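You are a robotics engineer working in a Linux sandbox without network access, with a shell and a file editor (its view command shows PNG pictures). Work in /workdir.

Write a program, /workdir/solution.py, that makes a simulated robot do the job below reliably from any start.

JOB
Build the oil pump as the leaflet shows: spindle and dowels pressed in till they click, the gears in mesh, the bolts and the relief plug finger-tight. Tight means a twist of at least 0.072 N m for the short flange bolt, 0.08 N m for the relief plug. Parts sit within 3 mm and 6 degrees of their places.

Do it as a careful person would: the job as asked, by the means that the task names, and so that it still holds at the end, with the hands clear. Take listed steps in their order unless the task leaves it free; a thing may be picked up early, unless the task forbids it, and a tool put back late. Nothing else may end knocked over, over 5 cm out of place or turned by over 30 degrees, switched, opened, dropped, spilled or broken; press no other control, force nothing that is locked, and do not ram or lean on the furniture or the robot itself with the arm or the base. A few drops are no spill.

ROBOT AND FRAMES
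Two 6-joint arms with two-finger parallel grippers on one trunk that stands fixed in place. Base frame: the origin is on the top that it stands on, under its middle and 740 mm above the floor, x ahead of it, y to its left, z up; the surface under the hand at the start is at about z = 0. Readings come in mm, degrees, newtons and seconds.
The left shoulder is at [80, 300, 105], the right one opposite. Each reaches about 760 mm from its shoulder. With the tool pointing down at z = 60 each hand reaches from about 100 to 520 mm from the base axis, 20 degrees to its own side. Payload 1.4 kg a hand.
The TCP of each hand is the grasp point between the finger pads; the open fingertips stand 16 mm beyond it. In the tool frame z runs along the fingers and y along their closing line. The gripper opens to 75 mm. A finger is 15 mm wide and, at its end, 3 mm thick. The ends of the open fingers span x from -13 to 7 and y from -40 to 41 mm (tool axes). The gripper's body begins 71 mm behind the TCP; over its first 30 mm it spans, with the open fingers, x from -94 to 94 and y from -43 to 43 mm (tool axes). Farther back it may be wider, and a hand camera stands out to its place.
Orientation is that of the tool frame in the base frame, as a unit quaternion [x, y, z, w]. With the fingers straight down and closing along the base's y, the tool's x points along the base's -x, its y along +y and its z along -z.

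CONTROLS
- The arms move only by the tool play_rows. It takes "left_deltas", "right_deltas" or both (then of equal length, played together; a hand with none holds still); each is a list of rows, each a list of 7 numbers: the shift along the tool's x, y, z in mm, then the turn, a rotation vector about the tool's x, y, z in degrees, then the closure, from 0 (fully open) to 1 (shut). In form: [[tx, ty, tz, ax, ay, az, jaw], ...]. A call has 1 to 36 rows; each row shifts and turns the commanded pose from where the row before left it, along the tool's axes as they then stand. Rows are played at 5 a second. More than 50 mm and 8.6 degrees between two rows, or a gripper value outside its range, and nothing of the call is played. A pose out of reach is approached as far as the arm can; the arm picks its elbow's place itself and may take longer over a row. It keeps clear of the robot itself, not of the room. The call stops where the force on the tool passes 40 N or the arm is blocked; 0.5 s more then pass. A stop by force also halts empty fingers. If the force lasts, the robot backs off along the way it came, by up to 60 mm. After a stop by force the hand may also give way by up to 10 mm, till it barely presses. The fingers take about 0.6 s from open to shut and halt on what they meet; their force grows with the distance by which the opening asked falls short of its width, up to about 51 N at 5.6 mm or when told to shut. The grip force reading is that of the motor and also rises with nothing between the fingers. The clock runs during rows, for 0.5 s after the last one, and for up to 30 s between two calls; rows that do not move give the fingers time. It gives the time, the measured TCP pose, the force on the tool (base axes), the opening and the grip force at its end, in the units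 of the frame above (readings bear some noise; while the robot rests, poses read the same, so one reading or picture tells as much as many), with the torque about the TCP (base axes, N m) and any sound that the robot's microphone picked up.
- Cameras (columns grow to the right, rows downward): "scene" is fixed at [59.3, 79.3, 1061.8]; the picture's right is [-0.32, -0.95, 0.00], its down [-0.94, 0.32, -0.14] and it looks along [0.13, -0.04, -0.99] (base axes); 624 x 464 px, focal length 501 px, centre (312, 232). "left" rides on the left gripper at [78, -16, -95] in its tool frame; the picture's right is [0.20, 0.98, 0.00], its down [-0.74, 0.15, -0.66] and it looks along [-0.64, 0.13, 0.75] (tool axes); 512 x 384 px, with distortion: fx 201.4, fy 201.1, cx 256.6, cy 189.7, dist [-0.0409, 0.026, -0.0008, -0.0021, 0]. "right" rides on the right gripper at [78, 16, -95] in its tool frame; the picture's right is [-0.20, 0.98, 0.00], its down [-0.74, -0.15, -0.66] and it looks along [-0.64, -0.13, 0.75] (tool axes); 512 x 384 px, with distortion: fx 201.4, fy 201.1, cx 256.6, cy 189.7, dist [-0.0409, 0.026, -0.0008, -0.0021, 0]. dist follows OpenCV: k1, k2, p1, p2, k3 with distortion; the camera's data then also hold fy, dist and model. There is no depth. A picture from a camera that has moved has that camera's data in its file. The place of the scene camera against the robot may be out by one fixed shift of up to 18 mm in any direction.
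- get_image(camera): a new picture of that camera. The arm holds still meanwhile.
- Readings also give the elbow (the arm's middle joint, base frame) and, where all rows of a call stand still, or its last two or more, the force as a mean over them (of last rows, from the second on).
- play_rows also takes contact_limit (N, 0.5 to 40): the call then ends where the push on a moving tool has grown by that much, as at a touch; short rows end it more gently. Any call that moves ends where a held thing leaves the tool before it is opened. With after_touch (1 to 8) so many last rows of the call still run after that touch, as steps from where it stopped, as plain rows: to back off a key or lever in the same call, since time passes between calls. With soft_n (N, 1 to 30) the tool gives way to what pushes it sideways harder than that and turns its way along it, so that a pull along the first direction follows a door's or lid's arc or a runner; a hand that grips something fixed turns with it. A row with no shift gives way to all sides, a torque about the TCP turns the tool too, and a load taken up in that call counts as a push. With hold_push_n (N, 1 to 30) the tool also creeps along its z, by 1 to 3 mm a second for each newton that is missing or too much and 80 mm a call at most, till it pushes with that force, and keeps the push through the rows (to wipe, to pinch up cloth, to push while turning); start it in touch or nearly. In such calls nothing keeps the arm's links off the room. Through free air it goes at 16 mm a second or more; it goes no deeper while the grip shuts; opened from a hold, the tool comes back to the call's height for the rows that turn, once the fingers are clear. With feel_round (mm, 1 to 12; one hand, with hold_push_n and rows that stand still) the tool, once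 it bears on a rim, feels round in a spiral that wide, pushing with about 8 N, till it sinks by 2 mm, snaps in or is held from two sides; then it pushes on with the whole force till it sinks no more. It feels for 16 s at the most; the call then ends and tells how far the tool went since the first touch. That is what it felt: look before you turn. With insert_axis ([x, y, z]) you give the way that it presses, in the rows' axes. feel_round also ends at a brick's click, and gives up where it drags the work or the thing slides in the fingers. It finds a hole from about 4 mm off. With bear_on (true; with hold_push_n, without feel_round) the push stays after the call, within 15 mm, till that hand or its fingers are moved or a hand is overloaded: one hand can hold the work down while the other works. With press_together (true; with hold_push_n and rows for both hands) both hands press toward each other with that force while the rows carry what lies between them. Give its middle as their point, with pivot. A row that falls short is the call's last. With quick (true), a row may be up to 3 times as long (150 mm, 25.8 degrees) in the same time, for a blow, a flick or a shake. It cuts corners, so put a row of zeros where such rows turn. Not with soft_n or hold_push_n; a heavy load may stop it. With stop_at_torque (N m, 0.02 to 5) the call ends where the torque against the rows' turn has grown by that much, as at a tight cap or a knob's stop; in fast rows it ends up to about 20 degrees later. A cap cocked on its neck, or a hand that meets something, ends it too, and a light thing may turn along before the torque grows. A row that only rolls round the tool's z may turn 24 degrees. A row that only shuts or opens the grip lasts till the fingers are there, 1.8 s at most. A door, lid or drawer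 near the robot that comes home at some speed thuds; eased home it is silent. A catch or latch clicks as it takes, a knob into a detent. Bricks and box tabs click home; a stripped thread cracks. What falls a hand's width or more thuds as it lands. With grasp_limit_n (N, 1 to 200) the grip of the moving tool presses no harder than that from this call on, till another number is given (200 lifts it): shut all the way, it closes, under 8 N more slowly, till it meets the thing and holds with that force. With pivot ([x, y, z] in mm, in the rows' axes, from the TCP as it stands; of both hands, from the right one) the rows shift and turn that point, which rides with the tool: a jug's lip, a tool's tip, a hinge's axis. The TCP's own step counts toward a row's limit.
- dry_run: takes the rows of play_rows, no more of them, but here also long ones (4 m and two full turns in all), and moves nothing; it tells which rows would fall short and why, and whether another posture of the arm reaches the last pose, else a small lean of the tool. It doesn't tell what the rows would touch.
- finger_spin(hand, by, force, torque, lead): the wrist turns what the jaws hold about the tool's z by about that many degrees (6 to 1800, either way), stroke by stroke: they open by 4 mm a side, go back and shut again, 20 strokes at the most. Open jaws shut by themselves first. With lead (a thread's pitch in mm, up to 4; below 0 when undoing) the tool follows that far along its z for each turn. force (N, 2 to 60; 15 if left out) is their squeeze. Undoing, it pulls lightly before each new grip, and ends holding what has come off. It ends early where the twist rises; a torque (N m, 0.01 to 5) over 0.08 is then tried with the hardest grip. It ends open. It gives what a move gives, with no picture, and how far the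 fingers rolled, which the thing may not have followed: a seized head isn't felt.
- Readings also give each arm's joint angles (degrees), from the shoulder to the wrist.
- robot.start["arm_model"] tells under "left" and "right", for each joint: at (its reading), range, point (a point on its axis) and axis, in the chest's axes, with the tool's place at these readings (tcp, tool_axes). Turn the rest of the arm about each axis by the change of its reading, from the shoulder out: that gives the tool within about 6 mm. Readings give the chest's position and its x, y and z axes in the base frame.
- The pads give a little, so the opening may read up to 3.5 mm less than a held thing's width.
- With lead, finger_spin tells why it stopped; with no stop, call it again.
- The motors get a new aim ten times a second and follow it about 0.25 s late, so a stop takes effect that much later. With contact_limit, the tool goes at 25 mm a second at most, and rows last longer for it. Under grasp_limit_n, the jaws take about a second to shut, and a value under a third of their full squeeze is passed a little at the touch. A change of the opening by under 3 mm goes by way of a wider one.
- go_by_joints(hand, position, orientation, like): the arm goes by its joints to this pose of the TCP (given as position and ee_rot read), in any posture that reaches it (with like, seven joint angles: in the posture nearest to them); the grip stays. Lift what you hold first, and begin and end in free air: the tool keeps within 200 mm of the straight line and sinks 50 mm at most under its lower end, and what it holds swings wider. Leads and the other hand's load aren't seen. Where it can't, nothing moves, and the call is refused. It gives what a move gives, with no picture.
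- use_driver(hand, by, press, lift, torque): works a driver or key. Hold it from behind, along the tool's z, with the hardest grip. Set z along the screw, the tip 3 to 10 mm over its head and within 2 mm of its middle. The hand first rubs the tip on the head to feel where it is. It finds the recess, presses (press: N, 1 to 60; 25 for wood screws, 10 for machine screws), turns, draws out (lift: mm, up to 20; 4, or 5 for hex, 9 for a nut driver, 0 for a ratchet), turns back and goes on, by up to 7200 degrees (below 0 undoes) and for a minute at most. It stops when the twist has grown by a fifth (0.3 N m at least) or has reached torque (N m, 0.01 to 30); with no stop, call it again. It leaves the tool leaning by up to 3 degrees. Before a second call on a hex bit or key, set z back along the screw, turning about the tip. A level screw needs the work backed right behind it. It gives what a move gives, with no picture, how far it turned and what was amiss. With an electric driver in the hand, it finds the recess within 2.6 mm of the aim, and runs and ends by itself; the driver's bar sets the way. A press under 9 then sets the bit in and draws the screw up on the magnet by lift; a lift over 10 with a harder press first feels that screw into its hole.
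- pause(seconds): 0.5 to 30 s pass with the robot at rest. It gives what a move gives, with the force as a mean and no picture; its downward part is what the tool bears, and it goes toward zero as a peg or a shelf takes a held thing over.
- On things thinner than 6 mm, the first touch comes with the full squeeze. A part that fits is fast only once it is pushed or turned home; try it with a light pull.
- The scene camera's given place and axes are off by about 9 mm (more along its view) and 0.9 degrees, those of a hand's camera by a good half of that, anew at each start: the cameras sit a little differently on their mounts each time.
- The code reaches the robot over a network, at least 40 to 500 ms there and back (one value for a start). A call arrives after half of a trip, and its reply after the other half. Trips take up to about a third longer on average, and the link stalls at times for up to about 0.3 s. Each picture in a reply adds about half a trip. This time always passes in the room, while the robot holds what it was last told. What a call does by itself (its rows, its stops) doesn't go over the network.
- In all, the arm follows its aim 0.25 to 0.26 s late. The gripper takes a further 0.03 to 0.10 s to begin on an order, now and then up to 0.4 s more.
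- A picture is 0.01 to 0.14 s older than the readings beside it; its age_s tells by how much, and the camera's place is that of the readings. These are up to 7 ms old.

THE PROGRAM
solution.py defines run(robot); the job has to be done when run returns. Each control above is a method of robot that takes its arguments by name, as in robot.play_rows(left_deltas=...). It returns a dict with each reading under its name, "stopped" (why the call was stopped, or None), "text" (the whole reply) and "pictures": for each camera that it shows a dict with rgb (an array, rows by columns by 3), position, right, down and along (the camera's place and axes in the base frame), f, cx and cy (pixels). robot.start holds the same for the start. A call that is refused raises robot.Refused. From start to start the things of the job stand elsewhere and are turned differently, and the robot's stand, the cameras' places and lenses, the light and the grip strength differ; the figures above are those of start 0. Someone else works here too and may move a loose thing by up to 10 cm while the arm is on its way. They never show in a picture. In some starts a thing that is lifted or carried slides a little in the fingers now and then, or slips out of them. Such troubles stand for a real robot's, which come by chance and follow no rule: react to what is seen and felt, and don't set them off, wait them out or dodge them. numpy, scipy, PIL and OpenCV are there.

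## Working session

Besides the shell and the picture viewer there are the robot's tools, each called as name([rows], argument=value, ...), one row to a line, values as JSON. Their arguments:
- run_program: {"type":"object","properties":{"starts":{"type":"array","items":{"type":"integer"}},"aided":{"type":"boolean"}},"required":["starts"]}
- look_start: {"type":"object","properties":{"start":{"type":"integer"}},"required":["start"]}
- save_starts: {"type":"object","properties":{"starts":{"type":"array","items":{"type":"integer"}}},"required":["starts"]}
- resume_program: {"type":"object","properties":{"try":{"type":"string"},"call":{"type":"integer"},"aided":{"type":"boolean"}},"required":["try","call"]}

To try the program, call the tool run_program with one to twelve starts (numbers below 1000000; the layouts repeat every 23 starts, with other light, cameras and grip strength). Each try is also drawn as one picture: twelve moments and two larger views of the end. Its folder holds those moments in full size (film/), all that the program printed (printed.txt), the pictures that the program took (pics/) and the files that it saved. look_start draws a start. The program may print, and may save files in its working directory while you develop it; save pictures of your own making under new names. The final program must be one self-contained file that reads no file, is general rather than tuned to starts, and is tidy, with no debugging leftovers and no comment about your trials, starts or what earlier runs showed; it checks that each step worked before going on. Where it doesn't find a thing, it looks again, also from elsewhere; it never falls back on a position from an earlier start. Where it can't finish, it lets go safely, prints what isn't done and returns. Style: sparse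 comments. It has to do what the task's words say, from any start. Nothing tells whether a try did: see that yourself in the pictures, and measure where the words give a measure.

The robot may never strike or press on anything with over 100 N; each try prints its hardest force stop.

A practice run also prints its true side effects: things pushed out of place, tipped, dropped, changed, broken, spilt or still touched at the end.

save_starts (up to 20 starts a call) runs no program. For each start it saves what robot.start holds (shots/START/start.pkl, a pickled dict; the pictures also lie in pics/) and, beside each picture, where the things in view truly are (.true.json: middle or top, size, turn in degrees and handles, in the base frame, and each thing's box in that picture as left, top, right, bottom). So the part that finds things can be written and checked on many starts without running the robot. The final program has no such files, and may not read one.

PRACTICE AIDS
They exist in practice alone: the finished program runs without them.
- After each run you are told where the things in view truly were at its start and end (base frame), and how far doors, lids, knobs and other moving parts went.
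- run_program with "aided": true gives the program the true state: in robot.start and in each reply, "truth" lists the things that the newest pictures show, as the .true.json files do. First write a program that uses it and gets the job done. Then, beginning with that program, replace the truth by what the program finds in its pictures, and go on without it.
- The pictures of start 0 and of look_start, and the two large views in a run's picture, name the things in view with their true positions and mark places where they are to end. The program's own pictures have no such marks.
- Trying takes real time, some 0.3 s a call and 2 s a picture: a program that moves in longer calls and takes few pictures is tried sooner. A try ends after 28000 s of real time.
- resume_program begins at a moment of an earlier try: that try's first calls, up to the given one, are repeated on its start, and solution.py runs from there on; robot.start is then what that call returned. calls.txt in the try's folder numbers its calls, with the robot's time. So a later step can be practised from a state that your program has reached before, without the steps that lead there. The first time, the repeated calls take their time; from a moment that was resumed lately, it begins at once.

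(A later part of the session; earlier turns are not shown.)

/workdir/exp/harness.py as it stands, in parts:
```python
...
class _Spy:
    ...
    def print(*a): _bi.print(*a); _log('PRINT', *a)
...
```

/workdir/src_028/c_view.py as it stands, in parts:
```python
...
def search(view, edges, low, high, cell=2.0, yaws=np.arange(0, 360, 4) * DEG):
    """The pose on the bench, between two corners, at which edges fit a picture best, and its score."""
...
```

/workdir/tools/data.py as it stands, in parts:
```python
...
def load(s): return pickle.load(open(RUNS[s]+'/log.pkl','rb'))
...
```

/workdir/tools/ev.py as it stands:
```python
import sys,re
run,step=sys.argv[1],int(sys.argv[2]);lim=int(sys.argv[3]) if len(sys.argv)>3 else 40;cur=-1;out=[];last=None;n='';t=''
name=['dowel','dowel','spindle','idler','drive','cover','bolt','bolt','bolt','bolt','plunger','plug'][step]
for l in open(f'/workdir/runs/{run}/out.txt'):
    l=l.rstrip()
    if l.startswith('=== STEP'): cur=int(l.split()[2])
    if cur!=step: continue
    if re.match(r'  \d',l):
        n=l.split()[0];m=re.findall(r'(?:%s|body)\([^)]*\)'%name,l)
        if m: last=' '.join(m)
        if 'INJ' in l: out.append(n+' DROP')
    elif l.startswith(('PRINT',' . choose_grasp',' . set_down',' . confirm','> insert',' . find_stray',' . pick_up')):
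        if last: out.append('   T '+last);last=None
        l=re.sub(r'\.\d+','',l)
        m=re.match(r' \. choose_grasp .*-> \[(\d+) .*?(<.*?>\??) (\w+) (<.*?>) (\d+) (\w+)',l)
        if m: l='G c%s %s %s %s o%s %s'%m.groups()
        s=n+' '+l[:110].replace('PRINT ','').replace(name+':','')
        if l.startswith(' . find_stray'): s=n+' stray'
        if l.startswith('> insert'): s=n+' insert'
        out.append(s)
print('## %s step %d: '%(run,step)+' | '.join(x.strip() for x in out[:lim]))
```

```bash
cd /workdir/tools; export OMP_NUM_THREADS=1; python3 ev.py 029_start86 5 22; python3 ev.py 029_start86 9 30; python3 ev.py 029_start87 3 30; python3 ev.py 029_start97 11 60
```

```text
## 029_start86 step 5: G c5 <424 -267 0 y-3 t0> right <422 -267 18 y176 t0> o75 hold | 353 G c1 <424 -267 0 y-3 t0> right <422 -267 18 y176 t0> o75 hold | T cover(426,-267 z68..84 y-4 t1) | 360  . pick_up cover -> right (0s) | T cover(295,44 z73..91 y44 t1) | 363 insert | 366 DROP | T cover(397,-122 z0..15 y44 t180) | 368  it slipped from the fingers | 377 G c8 <397 -122 0 y44 t0> right <396 -123 18 y-136 t0> o75 hold | 380  it is no longer where it was | 389 G c5 <398 -123 0 y44 t0> right <397 -125 18 y-136 t0> o75 hold | 392  it is no longer where it was | 401 G c4 <397 -124 0 y44 t0> right <396 -125 18 y-136 t0> o75 hold | 404  it is no longer where it was | 413 G c5 <398 -124 0 y44 t0> right <396 -125 18 y-136 t0> o75 hold | 416  it is no longer where it was | 425 G c5 <397 -123 0 y44 t0> right <396 -125 18 y-136 t0> o75 hold | 428  it is no longer where it was | 437 G c5 <399 -122 0 y44 t0> right <398 -124 18 y-136 t0> o75 hold | 440  it is no longer where it was | 449 G c5 <398 -123 0 y44 t0> right <396 -124 18 y-136 t0> o75 hold
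## 029_start86 step 9: T body(340,-23 z0..50 y44 t0) bolt(312,-78 z31..67 y-55 t0) bolt(284,-49 z31..67 y64 t0) bolt(340,5 z31..67 y-123 t0) | 875  the bolt isn't to be seen | 1010  the bolt isn't to be seen | 1135  the bolt isn't to be seen | 1135 GAVE UP bolt
## 029_start87 step 3: 272  . choose_grasp idler gear [idler gear<340 105 0 y7 t0>] -> [-1 idler gear<340 105 0 y7 t0> left <341 107 28 y | 275  . choose_grasp idler gear [idler gear<340 105 0 y7 t0>] -> [-1 idler gear<340 105 0 y7 t0> left <341 107 28 y | T idler(347,103 z72..92 y147 t0) | 280  . pick_up idler gear -> left (1s) | T idler(239,-3 z75..95 y144 t0) | 283 insert | 285 DROP | T idler(201,-24 z-8..45 y100 t90) | 287 idler gear: it slipped from the fingers | 299 G c59 <202 -21 18 y-172 t90> left <191 -22 27 y172 t0> o53 PINCH | 305 G c55 <205 -20 18 y-171 t90> left <193 -22 27 y-171 t0> o50 PINCH | T idler(200,-22 z65..118 y99 t90) | 311  . pick_up idler gear -> left (2s) | T idler(254,-42 z-8..45 y-21 t90) | 320  . set_down left idler gear -> None (0s) | 332 G c147 <252 -31 18 y-112 t90> right <243 -53 25 y-112 t44> o58 hold | 335 idler gear: it is no longer where it was | 344 G c147 <252 -31 18 y-112 t90> right <243 -53 25 y-112 t44> o58 hold | 347 idler gear: it is no longer where it was | 356 G c147 <252 -31 18 y-111 t90> right <243 -53 25 y-111 t44> o58 hold | 359 idler gear: it is no longer where it was | 368 stray | 433 G c152 <244 -49 18 y68 t90> left <253 -27 25 y68 t44> o58 hold | 437 G c300 <241 -36 18 y-18 t90> right <256 -41 30 y-18 t0> o58 hold | T idler(254,-41 z-8..45 y-19 t90) | 448 idler gear: the fingers missed it | 458 stray | 520 stray | 529 stray | 563 stray
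## 029_start97 step 11: G c26 <163 44 0 y-9 t0> left <161 43 44 y-159 t0> o46 hold | 917 relief  it is no longer where it was | 926 G c312 <122 116 6 y-127 t76> left <109 99 23 y52 t0> o46 hold | 929 G c310 <123 114 6 y-129 t76> left <111 99 23 y50 t10> o46 hold | T plug(110,111 z67..102 y144 t77) | 934  . pick_up relief plug -> left (5s) | 939 DROP | T plug(119,-72 z-8..28 y-162 t76) | 941 relief  it slipped from the fingers | 953 G c350 <286 196 36 y-153 t0> left <282 205 40 y-63 t44> o46 hold | 959 relief  it is no longer where it was | 968 G c48 <298 217 6 y-44 t76> left <314 203 21 y105 t0> o44 PINCH | 971 relief  it is no longer where it was | 980 G c319 <256 220 6 y-94 t76> left <254 199 23 y85 t0> o46 hold | 983 G c43 <254 224 6 y-91 t76> left <253 200 24 y-91 t0> o35 PINCH | 990 relief  the fingers missed it | 1000 stray | 1059 G c133 <122 -56 6 y-79 t76> right <127 -86 21 y-79 t30> o46 hold | 1062 G c144 <124 -57 6 y-74 t76> right <133 -89 19 y-74 t44> o46 hold | T plug(198,-50 z-10..31 y-77 t76) | 1069 relief  it slipped from the fingers | 1078 G c48 <190 -48 6 y-6 t76> left <214 -50 21 y23 t0> o44 PINCH | 1085 G c48 <190 -49 6 y-6 t76> left <214 -51 21 y23 t0> o44 PINCH | T plug(201,-54 z62..101 y-63 t79) | 1092  . pick_up relief plug -> left (1s) | T plug(124,-81 z-8..29 y32 t76) | 1102  . set_down left relief plug -> None (0s) | 1113 G c350 <274 195 36 y-150 t0> right <280 184 37 y-60 t44> o46 hold | 1116 G c347 <279 196 36 y-126 t0> left <280 205 40 y-96 t44> o46 hold | 1125 relief  the fingers missed it | 1135 stray | 1191 G c28 <329 217 0 y-3 t0> left <329 219 44 y86 t0> o46 hold | 1194 G c26 <333 215 0 y-10 t0> left <333 217 44 y79 t0> o46 hold | 1201 relief  the fingers missed it | 1201 GAVE UP relief plug | 1204 The pump is built.
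```

```bash
cd /workdir/tools; export OMP_NUM_THREADS=1; python3 ev.py 029_start92 1 14; grep -B5 -A3 "passed its limit" ../runs/029_start92/out.txt | cut -c1-230 | head -9; python3 ev.py 029_start94 2 14; grep -B5 -A3 "passed its limit" ../runs/029_start94/out.txt | cut -c1-230 | head -9;  python3 ev.py 029_start97 1 24; grep -o "^  [0-9]* \|pump parts holder([^)]*)" ../runs/029_start97/out.txt | grep -B1 holder | tr -d '\n' | cut -c1-900; echo; sed -n '/^  106[3-9] /p' ../runs/029_start97/out.txt | cut -c1-200
```

```text
## 029_start92 step 1: 121 G c346 <251 -72 5 y-69 t90> right <259 -93 18 y-69 t20> o30 hold | 128 G c348 <250 -69 5 y-70 t90> right <258 -92 17 y-70 t30> o30 hold | T dowel(260,-115 z73..85 y20 t90) | 134  . pick_up dowel -> right (2s) | 138 DROP | T dowel(143,19 z-1..11 y41 t90) | 140  it slipped from the fingers | 154 G c146 <158 10 5 y131 t90> left <141 30 16 y131 t44> o30 hold | 157 G c312 <145 26 5 y130 t90> right <158 10 17 y-50 t10> o30 hold | T dowel(150,9 z72..84 y40 t89) | 167  . pick_up dowel -> right (3s) | T dowel(142,20 z-1..11 y0 t90) | 177  . set_down right dowel -> None (0s) | 177 G c146 <150 31 5 y-90 t90> right <150 4 16 y-90 t44> o30 hold
  179 402s R7 tip 150.2 -50.0 75.6 y-90 miss -0.0 0.1 -0.4 F 0 1 -0 M0.01 w29.6/0 
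  180 PIC right 
 . locate  dowel<150.2 31.2 5.0 y-90.0 t90.0> -> <150.0 32.3 5.0 y-90.1 t90.0> (0.1s)
 . choose_grasp dowel [dowel<150.0 32.3 5.0 y-90.1 t90.0>] -> [152.73 dowel<150.0 32.3 5.0 y-90.1 t90.0> right <150.0 5.6 16.7 y-90.1 t44.0> 30 hold(-11.1 0.0 27.0 s-46.0 y-0.0)] (0.8s)
  182 405s R3 tip 149.5 -49.9 75.5 y-90 miss -0.4 -0.9 -0.5 F 1 -0 0 M0.04 w29.6/0 
  183 408s R15 tip 149.2 14.6 7.2 y-90 miss -0.8 -3.6 0.7 F 0 1 0 M0.00 w29.6/0 ## stopped in row 9 (right hand): the force on the tool passed its limit at 40 N (the readings are from after the stop); the commanded pose is now the
! pick_up dowel TROUBLE stopped in row 9 (right hand): the force on the tool passed its limit at 40 N (the readings are from after the stop); the commanded pose is now the measured one
! fit dowel TROUBLE stopped in row 9 (right hand): the force on the tool passed its limit at 40 N (the readings are from after the stop); the commanded pose is now the measured one
PRINT dowel: stopped in row 9 (right hand): the force on the tool passed its limit at 40 N (the readings are from after the stop); the commanded pose is now the measured one
## 029_start94 step 2: 229 G c9 <241 275 0 y7 t0> left <239 274 45 y-157 t0> o32 hold | 232 G c9 <240 275 0 y10 t0> left <238 274 45 y-154 t0> o32 hold | T spindle(242,277 z75..115 y155 t1) | 237  . pick_up spindle -> left (0s) | 239 DROP | T spindle(342,297 z-2..14 y142 t90) | 241  it slipped from the fingers | 250 G c317 <327 279 6 y51 t90> left <345 302 17 y-128 t10> o32 hold | 253 G c319 <327 280 6 y51 t90> left <345 302 17 y-129 t10> o32 hold | T spindle(335,290 z72..89 y142 t90) | 258  . pick_up spindle -> left (1s) | T spindle(112,82 z-2..14 y30 t90) | 271  . set_down left spindle -> None (0s) | 271 G c150 <99 97 6 y-60 t90> right <120 60 16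 y-60 t44> o32 hold
  276 506s R2 tip 150.1 12.3 75.6 y-60 miss 2.2 -0.6 -0.4 F 0 1 0 M-0.02 w32.3/0 
  277 PIC right 
 . locate  spindle<99.4 97.2 6.0 y-60.1 t90.0> -> <99.2 98.6 6.0 y-57.1 t90.0> (0.1s)
 . choose_grasp spindle [spindle<99.2 98.6 6.0 y-57.1 t90.0>] -> [144.36 spindle<99.2 98.6 6.0 y-57.1 t90.0> right <122.4 62.7 16.7 y-57.1 t44.0> 32 hold(-23.4 0.0 37.4 s-46.0 y0.0)] (0.8s)
  279 508s R3 tip 152.3 16.4 74.3 y-57 miss 0.3 -0.5 -1.7 F -1 -0 1 M0.02 w32.3/0 
  280 511s R15 tip 116.1 72.0 8.3 y-57 miss 0.5 -1.2 1.7 F -0 0 -1 M-0.01 w32.3/0 ## stopped in row 9 (right hand): the force on the tool passed its limit at 40 N (the readings are from after the stop); the commanded pose is now t
! pick_up spindle TROUBLE stopped in row 9 (right hand): the force on the tool passed its limit at 40 N (the readings are from after the stop); the commanded pose is now the measured one
! fit spindle TROUBLE stopped in row 9 (right hand): the force on the tool passed its limit at 40 N (the readings are from after the stop); the commanded pose is now the measured one
PRINT spindle: stopped in row 9 (right hand): the force on the tool passed its limit at 40 N (the readings are from after the stop); the commanded pose is now the measured one
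## 029_start97 step 1: 117 G c172 <191 87 5 y74 t90> left <198 113 16 y74 t44> o30 hold | 120 G c164 <196 108 5 y73 t90> right <188 83 16 y-106 t44> o30 hold | 128 DROP | T dowel(177,79 z-2..12 y162 t90) | 130  it slipped from the fingers | 142 G c165 <184 66 5 y72 t90> left <191 89 18 y-107 t44> o30 hold | 145 G c166 <182 66 5 y71 t90> left <190 89 18 y-108 t44> o30 hold | T body(239,29 z0..50 y90 t0) dowel(239,-35 z23..46 y106 t1) | 148  the left hand doesn't get to its place | 149 G c174 <182 66 5 y71 t90> left <191 92 16 y71 t44> o30 hold | 152 G c320 <190 87 5 y70 t90> right <182 68 17 y-109 t10> o30 hold | T dowel(173,69 z73..87 y149 t86) | 161  . pick_up dowel -> right (2s) | T dowel(96,-78 z-2..12 y-151 t90) | 172  . set_down right dowel -> None (0s) | 172 G c145 <104 -69 5 y-60 t90> right <117 -92 16 y-60 t44> o30 hold | 175 G c148 <100 -68 5 y-60 t90> right <113 -92 16 y-60 t44> o30 hold | T dowel(126,-130 z73..87 y-153 t90) | 180  . pick_up dowel -> right (1s) | T dowel(424,-67 z-2..12 y-82 t90) | 190  . set_down right dowel -> None (0s) | 190 G c10 <450 -59 0 y104 t0> right <450 -57 31 y104 t0> o30 hold | 193  it is no longer where it was | 202 G c303 <424 -70 5 y7 t90> right <438 -68 17 y-172 t0> o30 hold
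  148 pump parts holder(275,258 z0..14 y-89 t0)--  297 pump parts holder(276,258 z0..14 y-88 t0)--  988 pump parts holder(286,258 z0..14 y-84 t0)

  1064 2090s R5 tip 146.8 -139.0 75.5 y-74 miss 0.2 0.3 -0.5 F 1 0 0 M0.02 w46.0/0 
  1065 2094s R15 tip 128.8 -78.7 8.9 y-75 miss -0.9 -1.8 -0.1 F 1 0 0 M0.02 w46.0/0 
  1066 2096s R9 tip 129.5 -77.1 7.9 y-75 miss -0.1 -0.2 -1.1 F -1 0 -0 M-0.02 w46.0/0 
  1067 2097s R1 tip 129.3 -76.5 8.6 y-75 miss -0.4 0.5 -0.4 F 1 0 0 M0.01 w22.4/53 plug(118,-72 z-8..28 y-162 t76)
  1068 2100s R9 tip 144.1 -133.6 81.3 y-75 miss -0.8 0.3 -3.3 F -0 0 1 M0.00 w0.0/38 ## stopped in row 9 (right hand): the held thing left the tool; the commanded pose is now the measured one ['stoppe
  1069 2101s R1 tip 143.8 -133.6 81.3 y-75 miss -0.2 -0.0 -0.0 F 0 -0 -0 M0.02 w8.0/0 
```

```bash
cd /workdir/tools; export OMP_NUM_THREADS=1; sed -n '/^  14[3-9] /p' ../runs/029_start97/out.txt | cut -c1-250; python3 - <<'E'
import re,glob
# all settles after a strongly leaned grasp choice: first-descent readings
for p in sorted(glob.glob('/workdir/runs/02[6-9]_*/out.txt')):
    L=open(p).read().split('\n')
    for i,l in enumerate(L):
        m=re.search(r'choose_grasp.* (left|right) <(\S+) (\S+) (\S+) y(\S+) t(\S+)> (\d+) hold',l)
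        if m and float(m.group(6))>28 and L[i-1].startswith(' . locate'):
            r=[re.search(r'([LR]\d+) tip (\S+) (\S+) (\S+) y(\S+) miss (\S+ \S+ \S+) F (\S+ \S+ \S+) M\S+ w(\S+)',x) for x in L[i+1:i+6]]
            if not(r[0] and r[1]): continue
            import math
            d=(float(r[1].group(2))-float(r[0].group(2)),float(r[1].group(3))-float(r[0].group(3)));y=math.radians(float(m.group(5)))
            sg='cam' if d[0]*math.cos(y)+d[1]*math.sin(y)<0 else 'back'
            print(p.split('/')[3][1:].replace('_start','/'),m.group(1)[0],sg,'t',m.group(6),'z',m.group(4),' | '.join('%s z%s m%s F%s'%(x.group(1),x.group(4),x.group(6).split()[2],x.group(7).split()[2]) for x in r[1:4] if x),'STOP' if 'passed its' in L[i+2] else '')
E
```

```text
  144 296s L11 tip 210.1 145.0 76.8 y-107 miss 1.1 -0.5 0.8 F 1 -0 0 M0.02 w30.0/0 
  145 PIC left 
  147 297s L3 tip 210.3 144.8 76.7 y-108 miss 0.9 -0.3 0.7 F 0 -1 0 M0.00 w30.0/0 
  148 301s L16 tip 201.7 73.8 25.7 y-110 miss 14.3 -6.5 20.5 F -1 2 18 M0.21 w29.8/0 body(239,29 z0..50 y90 t0) dowel(239,-35 z23..46 y106 t1) pump parts holder(275,258 z0..14 y-89 t0)
  149 303s L7 tip 211.6 108.5 74.8 y-110 miss 0.2 -1.9 -1.2 F -1 -1 -1 M0.00 w30.0/0 
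26/47 l cam t 44.0 z 16.7 L15 z6.9 m0.4 F-0 STOP
26/47 l cam t 44.0 z 16.7 L15 z7.2 m0.7 F0 STOP
26/47 l cam t 44.0 z 16.7 L15 z7.3 m0.7 F0 | L1 z7.2 m0.7 F0 | L9 z78.1 m-5.2 F-1 
26/47 r cam t 37.0 z 17.4 R15 z5.7 m-0.1 F0 | R9 z5.6 m-0.2 F1 | R1 z5.7 m-0.1 F0 
26/47 r back t 30.0 z 49.7 R36 z82.2 m6.2 F0 | R3 z76.7 m0.7 F-1 | R12 z34.0 m-0.9 F0 
26/48 r cam t 44.0 z 16.7 R15 z7.0 m0.4 F-1 | R9 z6.9 m0.4 F1 | R1 z6.9 m0.4 F-1 
26/48 l back t 30.0 z 19.9 L14 z8.5 m3.4 F2 | L9 z8.4 m3.3 F2 | L9 z8.4 m3.3 F2 
26/49 l cam t 44.0 z 16.7 L15 z7.3 m0.7 F0 | L1 z7.3 m0.7 F-0 | L9 z80.0 m-3.3 F-1 
26/49 r cam t 44.0 z 16.7 R15 z8.3 m1.8 F0 | R9 z8.3 m1.7 F1 | R1 z8.4 m1.8 F-0 
26/51 l cam t 37.0 z 17.4 L15 z9.0 m3.2 F0 | L9 z6.5 m0.7 F0 | L1 z6.8 m1.0 F1 
26/51 l cam t 44.0 z 16.7 L15 z7.0 m0.4 F0 STOP
26/51 l cam t 44.0 z 16.7 L15 z6.6 m0.1 F0 STOP
26/51 l cam t 44.0 z 16.7 L15 z7.1 m0.6 F-0 | L1 z7.0 m0.4 F0 | L9 z79.6 m-3.4 F-1 
26/51 r cam t 44.0 z 16.7 R15 z6.6 m0.0 F0 | R1 z6.6 m0.0 F1 | R9 z80.4 m-2.2 F-0 
26/51 r cam t 44.0 z 19.1 R15 z7.0 m-2.0 F-1 | R9 z8.9 m-0.1 F0 | R1 z9.1 m0.1 F-1 
26/58 r cam t 44.0 z 16.7 R15 z8.2 m1.7 F1 | R9 z7.3 m0.7 F1 | R9 z7.4 m0.9 F2 
26/58 r cam t 44.0 z 16.7 R15 z7.5 m0.9 F-0 | R1 z7.5 m0.9 F1 | R9 z82.0 m-1.5 F-2 
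26/59 l cam t 44.0 z 16.7 L15 z7.3 m0.8 F1 | L1 z7.2 m0.7 F-0 | L9 z81.4 m-1.9 F-1 
26/60 l back t 30.0 z 19.9 L14 z6.3 m1.3 F0 | L1 z6.3 m1.2 F1 | L9 z78.0 m-4.3 F-1 
26/61 l cam t 30.0 z 28.6 L13 z17.6 m1.9 F0 | L1 z17.7 m2.0 F1 | L8 z90.5 m-3.2 F-2 
26/61 r cam t 44.0 z 16.7 R15 z8.3 m1.7 F1 | R9 z7.8 m1.3 F-1 | R1 z8.2 m1.7 F1 
26/63 l cam t 44.0 z 16.7 L15 z6.7 m0.1 F0 | L1 z6.7 m0.1 F0 | L9 z80.8 m-1.9 F-1 
26/65 r cam t 37.0 z 17.4 R15 z5.8 m-0.1 F1 | R1 z6.1 m0.3 F-0 | R8 z81.9 m-0.2 F0 
26/65 r cam t 44.0 z 16.7 R15 z7.6 m1.0 F1 | R1 z7.6 m1.0 F0 | R9 z82.4 m-1.2 F-1 
26/66 r cam t 37.0 z 17.4 R15 z6.0 m0.2 F2 | R1 z5.9 m0.1 F-0 | R8 z79.5 m-2.4 F0 
26/66 l cam t 44.0 z 26.4 L14 z14.5 m-1.8 F0 | L9 z16.4 m0.1 F-1 | L1 z16.0 m-0.3 F1 
26/66 r cam t 30.0 z 19.9 R36 z151.5 m75.5 F2 | R13 z77.6 m1.6 F0 | R14 z4.9 m-0.2 F-0 
26/68 l back t 30.0 z 49.7 L12 z34.8 m-0.1 F0 | L9 z34.3 m-0.6 F-0 | L1 z34.3 m-0.6 F0 
27/51 r back t 44.0 z 16.7 R35 z75.1 m-0.9 F-0 | R15 z6.4 m-0.2 F-1 | R1 z7.6 m1.0 F-1 
27/61 l cam t 44.0 z 16.7 L15 z6.4 m-0.1 F-1 | L1 z7.1 m0.5 F1 | L9 z82.7 m-0.4 F-1 
28/78 r cam t 37.0 z 17.4 R15 z6.9 m1.1 F-0 | R1 z6.9 m1.1 F0 | R9 z77.7 m-5.2 F0 
28/83 l cam t 37.0 z 17.4 L15 z6.7 m0.9 F-0 | L9 z6.1 m0.3 F0 | L1 z6.1 m0.2 F0 
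29/86 r cam t 44.0 z 16.7 R15 z6.9 m0.3 F-1 | R1 z6.9 m0.3 F-0 | R9 z79.4 m-3.5 F-2 
29/87 l cam t 44.0 z 16.7 L15 z7.0 m0.4 F0 | L1 z7.0 m0.4 F0 | L9 z81.8 m-1.2 F-2 
29/88 l cam t 30.0 z 17.9 L14 z4.8 m-0.2 F-0 | L9 z5.8 m0.8 F0 | L9 z5.2 m0.2 F0 
29/88 l cam t 44.0 z 16.7 L15 z6.5 m-0.1 F0 | L1 z6.6 m-0.0 F-1 | L9 z80.1 m-2.5 F1 
29/88 l back t 44.0 z 26.9 L15 z14.1 m0.1 F3 | L9 z14.2 m0.2 F5 | L9 z15.3 m1.3 F6 
29/88 r cam t 44.0 z 16.7 R15 z7.1 m0.6 F-0 | R1 z7.4 m0.9 F-0 | R9 z78.4 m-5.0 F-1 
29/88 l cam t 44.0 z 16.7 L15 z6.8 m0.3 F-0 | L1 z6.8 m0.3 F0 | L9 z79.4 m-3.4 F0 
29/88 r cam t 30.0 z 17.9 R14 z5.5 m0.5 F-1 | R1 z5.5 m0.4 F1 | R8 z80.6 m-0.9 F-1 
29/88 l cam t 44.0 z 16.7 L15 z7.2 m0.6 F0 | L1 z7.5 m0.9 F0 | L9 z82.1 m-1.3 F1 
29/88 r cam t 44.0 z 37.6 R13 z28.1 m0.6 F-0 | R1 z28.8 m1.3 F0 | R9 z103.6 m-1.2 F-1 
29/88 l cam t 44.0 z 19.1 L15 z9.1 m0.1 F-0 | L1 z9.4 m0.4 F-0 | L9 z84.7 m-0.7 F-1 
29/89 r cam t 44.0 z 16.7 R15 z10.5 m4.0 F-0 | R9 z7.2 m0.6 F-0 | R1 z7.2 m0.6 F1 
29/89 r cam t 44.0 z 16.7 R15 z6.7 m0.2 F-0 | R1 z6.7 m0.2 F1 | R9 z80.7 m-2.1 F-1 
29/90 r cam t 44.0 z 16.7 R15 z6.7 m0.2 F1 | R9 z6.8 m0.2 F-0 | R1 z6.9 m0.3 F-0 
29/90 r cam t 30.0 z 17.9 R14 z5.0 m-0.0 F0 | R9 z5.2 m0.1 F0 | R1 z5.3 m0.2 F-0 
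29/90 l cam t 44.0 z 16.7 L15 z7.2 m0.6 F2 | L9 z7.1 m0.6 F2 | L9 z7.2 m0.6 F1 
29/91 l cam t 44.0 z 16.7 L15 z6.8 m0.2 F1 | L1 z6.8 m0.3 F0 | L9 z80.3 m-2.6 F-0 
29/92 r cam t 30.0 z 17.9 R14 z5.8 m0.8 F-2 | R9 z5.6 m0.6 F1 | R1 z5.6 m0.6 F1 
29/92 r cam t 44.0 z 16.7 R15 z7.2 m0.7 F0 STOP
29/92 r cam t 44.0 z 16.7 R15 z7.1 m0.6 F-0 | R1 z7.1 m0.6 F-0 | R9 z81.7 m-1.4 F-1 
29/92 l cam t 44.0 z 19.1 L15 z7.0 m-2.0 F-1 | L9 z9.0 m-0.0 F0 | L1 z8.7 m-0.3 F1 
29/93 r cam t 44.0 z 16.7 R15 z6.1 m-0.4 F0 | R9 z6.1 m-0.4 F-0 | R1 z6.2 m-0.4 F0 
29/94 l cam t 30.0 z 17.9 L14 z5.2 m0.2 F1 | L1 z5.2 m0.2 F0 | L9 z80.7 m-0.5 F-1 
29/94 r cam t 44.0 z 16.7 L3 z146.7 m-0.6 F-1 | R32 z77.7 m1.7 F-0 | R15 z8.2 m1.7 F0 
29/94 r cam t 44.0 z 16.7 R15 z8.3 m1.7 F-1 STOP
29/94 r cam t 44.0 z 16.7 R15 z8.5 m2.0 F1 | R9 z8.5 m1.9 F1 | R9 z8.1 m1.6 F3 
29/94 r cam t 37.0 z 17.4 R15 z6.5 m0.7 F2 | R9 z6.6 m0.8 F2 | R1 z7.1 m1.3 F1 
29/96 r cam t 44.0 z 16.7 R15 z7.5 m0.9 F-0 | R1 z7.5 m0.9 F-1 | R9 z81.2 m-2.3 F-1 
29/96 l cam t 44.0 z 16.7 L15 z8.0 m1.4 F1 | L9 z8.0 m1.5 F0 | L9 z7.9 m1.3 F2 
29/96 r cam t 44.0 z 16.7 R15 z7.1 m0.5 F0 | R9 z7.1 m0.5 F0 | R1 z7.0 m0.4 F-0 
29/97 r back t 44.0 z 16.7 L1 z147.8 m-0.7 F-0 | R33 z74.9 m-1.1 F-1 | R15 z7.4 m0.9 F0 
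29/97 l back t 44.0 z 18.1 L16 z25.7 m20.5 F18 
29/97 r cam t 44.0 z 16.7 R15 z6.8 m0.3 F1 | R1 z6.8 m0.3 F1 | R9 z82.0 m-0.8 F-0 
29/97 r cam t 44.0 z 16.7 R15 z7.5 m0.9 F0 | R1 z7.4 m0.8 F-0 | R9 z80.6 m-2.8 F-2 
29/97 l cam t 44.0 z 16.7 L15 z7.0 m0.5 F-0 | L9 z6.7 m0.2 F0 | L1 z6.7 m0.2 F-0 
29/97 r cam t 44.0 z 16.7 R15 z7.4 m0.9 F-1 | R1 z7.4 m0.9 F-0 
29/97 r cam t 44.0 z 16.7 R15 z7.3 m0.8 F-1 | R1 z7.2 m0.7 F0 | R9 z82.3 m-1.0 F1 
29/97 r back t 44.0 z 28.3 R15 z16.7 m1.3 F-1 | R9 z15.9 m0.5 F1 | R1 z16.0 m0.6 F-0 
29/97 l cam t 44.0 z 16.7 L15 z6.9 m0.4 F-0 | L9 z6.5 m-0.0 F-0 | L1 z6.6 m0.0 F1 
29/97 r cam t 44.0 z 19.1 R15 z8.9 m-0.1 F0 | R9 z7.9 m-1.1 F-0 | R1 z8.6 m-0.4 F0 
29/97 l cam t 44.0 z 40.4 R2 z147.1 m0.9 F0 | L16 z76.4 m0.4 F-0 | L13 z28.5 m1.0 F0 
```

```bash
cd /workdir/tools; export OMP_NUM_THREADS=1; cat > mv.py <<'E'
import re,glob,pickle,sys,numpy as np
L=pickle.load(open('/workdir/layouts.pkl','rb'))
S={'oil pump body': 'body', 'pump cover': 'cover', 'idler gear': 'idler', 'drive gear': 'drive', 'relief plunger': 'plunger', 'idler spindle': 'spindle', 'dowel': 'dowel', 'short flange bolt': 'bolt', 'relief plug': 'plug'}
names=['dowel','dowel','spindle','idler','drive','cover','bolt','bolt','bolt','bolt','plunger','plug']
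for p in sorted(glob.glob(f'/workdir/runs/{sys.argv[1]}_*/out.txt')):
    n=int(p.split('start')[1].split('/')[0]);known={}
    for t in L[n%23]: known.setdefault(S.get(t['name'],t['name'].split()[-1]),[]).append(t['centre'][:2])
    step=-1;touched=False;out=[];tip=None;shift=False
    for l in open(p):
        if l.startswith('=== STEP'): step=int(l.split()[2]);touched=False
        if l.startswith('> shift_body'): shift=True
        if l.startswith(' . shift_body'): shift=False
        m=re.search(r'tip (\S+) (\S+) (\S+) .* w(\S+)/(\d+)',l)
        if m:
            tip=np.array(m.groups()[:3],float)
            if int(m.group(5))>30 and float(m.group(4))>3: touched=True
        for m in re.finditer(r'(\w+)\((-?\d+),(-?\d+) z(-?\d+)\.\.\d+ y(-?\d+) t(\d+)',l):
            k=m.group(1);c=np.array(m.groups()[1:3],float)
            if k not in known: continue
            d=min(np.hypot(*(c-q)) for q in known[k]);known[k].append(c)
            if d>12 and int(m.group(4))<2 and not(step>=0 and touched and k==names[step]) and not shift: out.append('[%s step%d call%s d%d t%s tipz%d hand%d]'%(k,step,l.split()[0],d,m.group(6),tip[2],np.hypot(*(tip[:2]-c))))
    print(p.split('/')[3][1:].replace('_start','/'),*out[:5],end=' ; ')
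E
python3 mv.py "02[1-9]"
```

```text
21/0 ; 21/1 ; 21/2 [holder step-1 call18 d841 t0 tipz232 hand356] [holder step-1 call19 d133 t0 tipz232 hand348] ; 21/6 ; 23/15 ; 24/10 ; 24/11 [bin step2 call322 d1380 t0 tipz109 hand422] ; 24/14 ; 24/15 ; 24/16 ; 24/3 [holder step-1 call28 d873 t0 tipz233 hand348] [holder step-1 call28 d133 t0 tipz233 hand356] ; 24/4 [cover step5 call221 d79 t0 tipz4 hand82] ; 24/5 ; 24/6 [cover step5 call238 d83 t0 tipz2 hand89] ; 24/7 [drive step4 call175 d75 t90 tipz77 hand77] ; 24/8 [plug step11 call536 d84 t76 tipz76 hand83] ; 24/9 ; 26/47 [drive step0 call85 d51 t90 tipz80 hand61] [drive step2 call304 d17 t90 tipz5 hand28] [drive step2 call367 d12 t90 tipz24 hand4] [drive step2 call369 d18 t90 tipz6 hand18] [plug step5 call764 d16 t0 tipz73 hand100] ; 26/48 [holder step-1 call28 d873 t0 tipz233 hand348] [holder step-1 call28 d133 t0 tipz233 hand356] ; 26/49 [holder step-1 call28 d873 t0 tipz233 hand349] [holder step-1 call28 d133 t0 tipz233 hand357] [cover step5 call485 d57 t0 tipz11 hand62] ; 26/51 [plug step0 call53 d86 t76 tipz77 hand64] [bolt step10 call1204 d31 t80 tipz28 hand46] ; 26/58 ; 26/59 [bolt step9 call1697 d13 t80 tipz3 hand51] ; 26/60 ; 26/61 ; 26/63 [bolt step0 call65 d15 t80 tipz93 hand94] [body step9 call1028 d26 t0 tipz106 hand50] [body step9 call1046 d220 t2 tipz60 hand1] [holder step9 call1046 d122 t0 tipz60 hand150] ; 26/65 [dowel step-1 call10 d316 t0 tipz175 hand109] ; 26/66 [drive step4 call270 d53 t90 tipz74 hand58] ; 26/68 [drive step1 call186 d47 t90 tipz109 hand102] ; 27/46 ; 27/47 ; 27/51 ; 27/58 ; 27/59 ; 27/61 ; 27/63 ; 27/64 ; 27/65 [dowel step-1 call10 d316 t0 tipz175 hand110] ; 27/66 ; 27/67 ; 27/68 ; 28/71 [holder step-1 call33 d841 t0 tipz233 hand355] [holder step-1 call34 d133 t0 tipz233 hand349] ; 28/72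 [holder step-1 call33 d873 t0 tipz233 hand349] [holder step-1 call37 d133 t0 tipz191 hand343] ; 28/73 ; 28/75 ; 28/76 ; 28/77 ; 28/78 ; 28/79 ; 28/80 ; 28/82 ; 28/83 ; 28/85 ; 29/86 [bolt step5 call366 d26 t58 tipz72 hand128] [bolt step5 call367 d12 t80 tipz72 hand140] ; 29/87 ; 29/88 [dowel step-1 call13 d316 t0 tipz174 hand109] ; 29/89 [idler step3 call223 d91 t0 tipz10 hand92] ; 29/90 ; 29/91 ; 29/92 ; 29/93 [idler step3 call192 d63 t0 tipz12 hand55] ; 29/94 [holder step-1 call34 d873 t0 tipz233 hand348] [holder step-1 call37 d133 t0 tipz193 hand344] ; 29/95 [holder step-1 call33 d841 t0 tipz233 hand356] [holder step-1 call34 d133 t0 tipz233 hand348] ; 29/96 ; 29/97 [plug step0 call65 d77 t76 tipz77 hand79] [holder step1 call148 d22 t0 tipz25 hand198] ; 
```

```bash
cd /workdir/tools; export OMP_NUM_THREADS=1; cat nb.py; python3 nb.py 029_start86,BOLT,740,875,432,-160; grep -n "def heading" -A4 ../src/*.py; grep -n "def hand_down" -A4 ../src/*.py
```

```text
# views of a true place: nb.py run name lo hi
exec(open('/workdir/tools/id.py').read())
ims=[]
for arg in sys.argv[1:]:
    run,name,lo,hi,x,y=arg.split(',');kind=globals()[name]
    t=min((t for d in index(run).values() for t in d['truth'] if TN.get(t['name']) is kind),key=lambda t:length(np.subtract(t['centre'][:2],(float(x),float(y)))))
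    P=apply(gauge(run),t['centre']);print(run,t['centre'],P);k=0
    for n,d in index(run).items():
        c=apply(inverse(d['pose']),P)
        if int(lo)<=n<=int(hi) and c[2]>0 and abs(c[0]/c[2])<1.3 and abs(c[1]/c[2])<1 and k<16:
            J,v,a=fetch(run,n);k+=1
            if n<60:
                B=_loads(open(glob.glob(f'/workdir/runs/{run}/state_0_*')[0],'rb').read()).bench;B.prepare(v)
            else: B=J.bench
            w=copy.copy(v);w.rgb=v.rgb.copy();w.rgb[cv2.morphologyEx(v.plain,cv2.MORPH_GRADIENT,np.ones((2,2)))>0]=(255,255,0)
            ims.append(crop(w,P,55,160,[(th.kind,th.pose,(0,0,255)) for th in B.all(kind)],text='%d %s %.0f'%(n,d['side'][0],length(c))))
sheet(ims,8,'a')
029_start86 [432.0, -160.0, 7.0] [ 431.6  -159.12    7.  ]
../src/a_kin.py:71:def heading(pose):
../src/a_kin.py-72-    return math.atan2(pose[1, 0], pose[0, 0])
../src/a_kin.py-73-
../src/a_kin.py-74-
../src/a_kin.py-75-def hand_down(position, yaw, lean=0.0):
../src/a_kin.py:75:def hand_down(position, yaw, lean=0.0):
../src/a_kin.py-76-    """Tool pose whose camera looks towards yaw; lean swings the fingers that way."""
../src/a_kin.py-77-    return frame(position, rot_z(yaw) @ rot([0, -lean, 0]) @ FLIP)
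../src/a_kin.py-78-
../src/a_kin.py-79-
```

View /workdir/v/a.png

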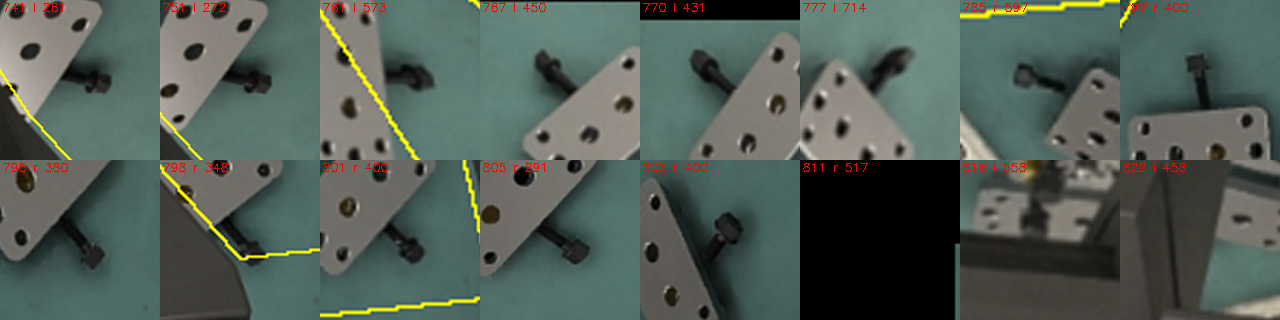

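```bash
cd /workdir/tools; export OMP_NUM_THREADS=1; (T=250 ./par t5.py "range(23,46)" > /tmp/t5_before.txt 2>&1 &) ; sleep 570; cat /tmp/t5_before.txt | cut -c1-330
```

```text
(no output)
```

```bash
cd /workdir; ls; diff -r src src_028 && echo same; cat /tmp/t5_before.txt | head -50; wc -l src/*.py
```

```text
G.pkl
V.npy
exp
layouts.pkl
obs.pkl
obs_gamma.pkl
pics
prep0.pkl
prep1.pkl
runs
shots
solution.py
src
src_024
src_026b
src_028
src_old
start0
tools
v
same
   140 src/a_kin.py
    93 src/b_room.py
   245 src/c_view.py
    79 src/d_shapes.py
   127 src/e_calib.py
   149 src/f_arm.py
   221 src/g_parts.py
   489 src/h_bench.py
   183 src/i_rig.py
   259 src/j_plan.py
   412 src/k_job.py
  2397 total
```

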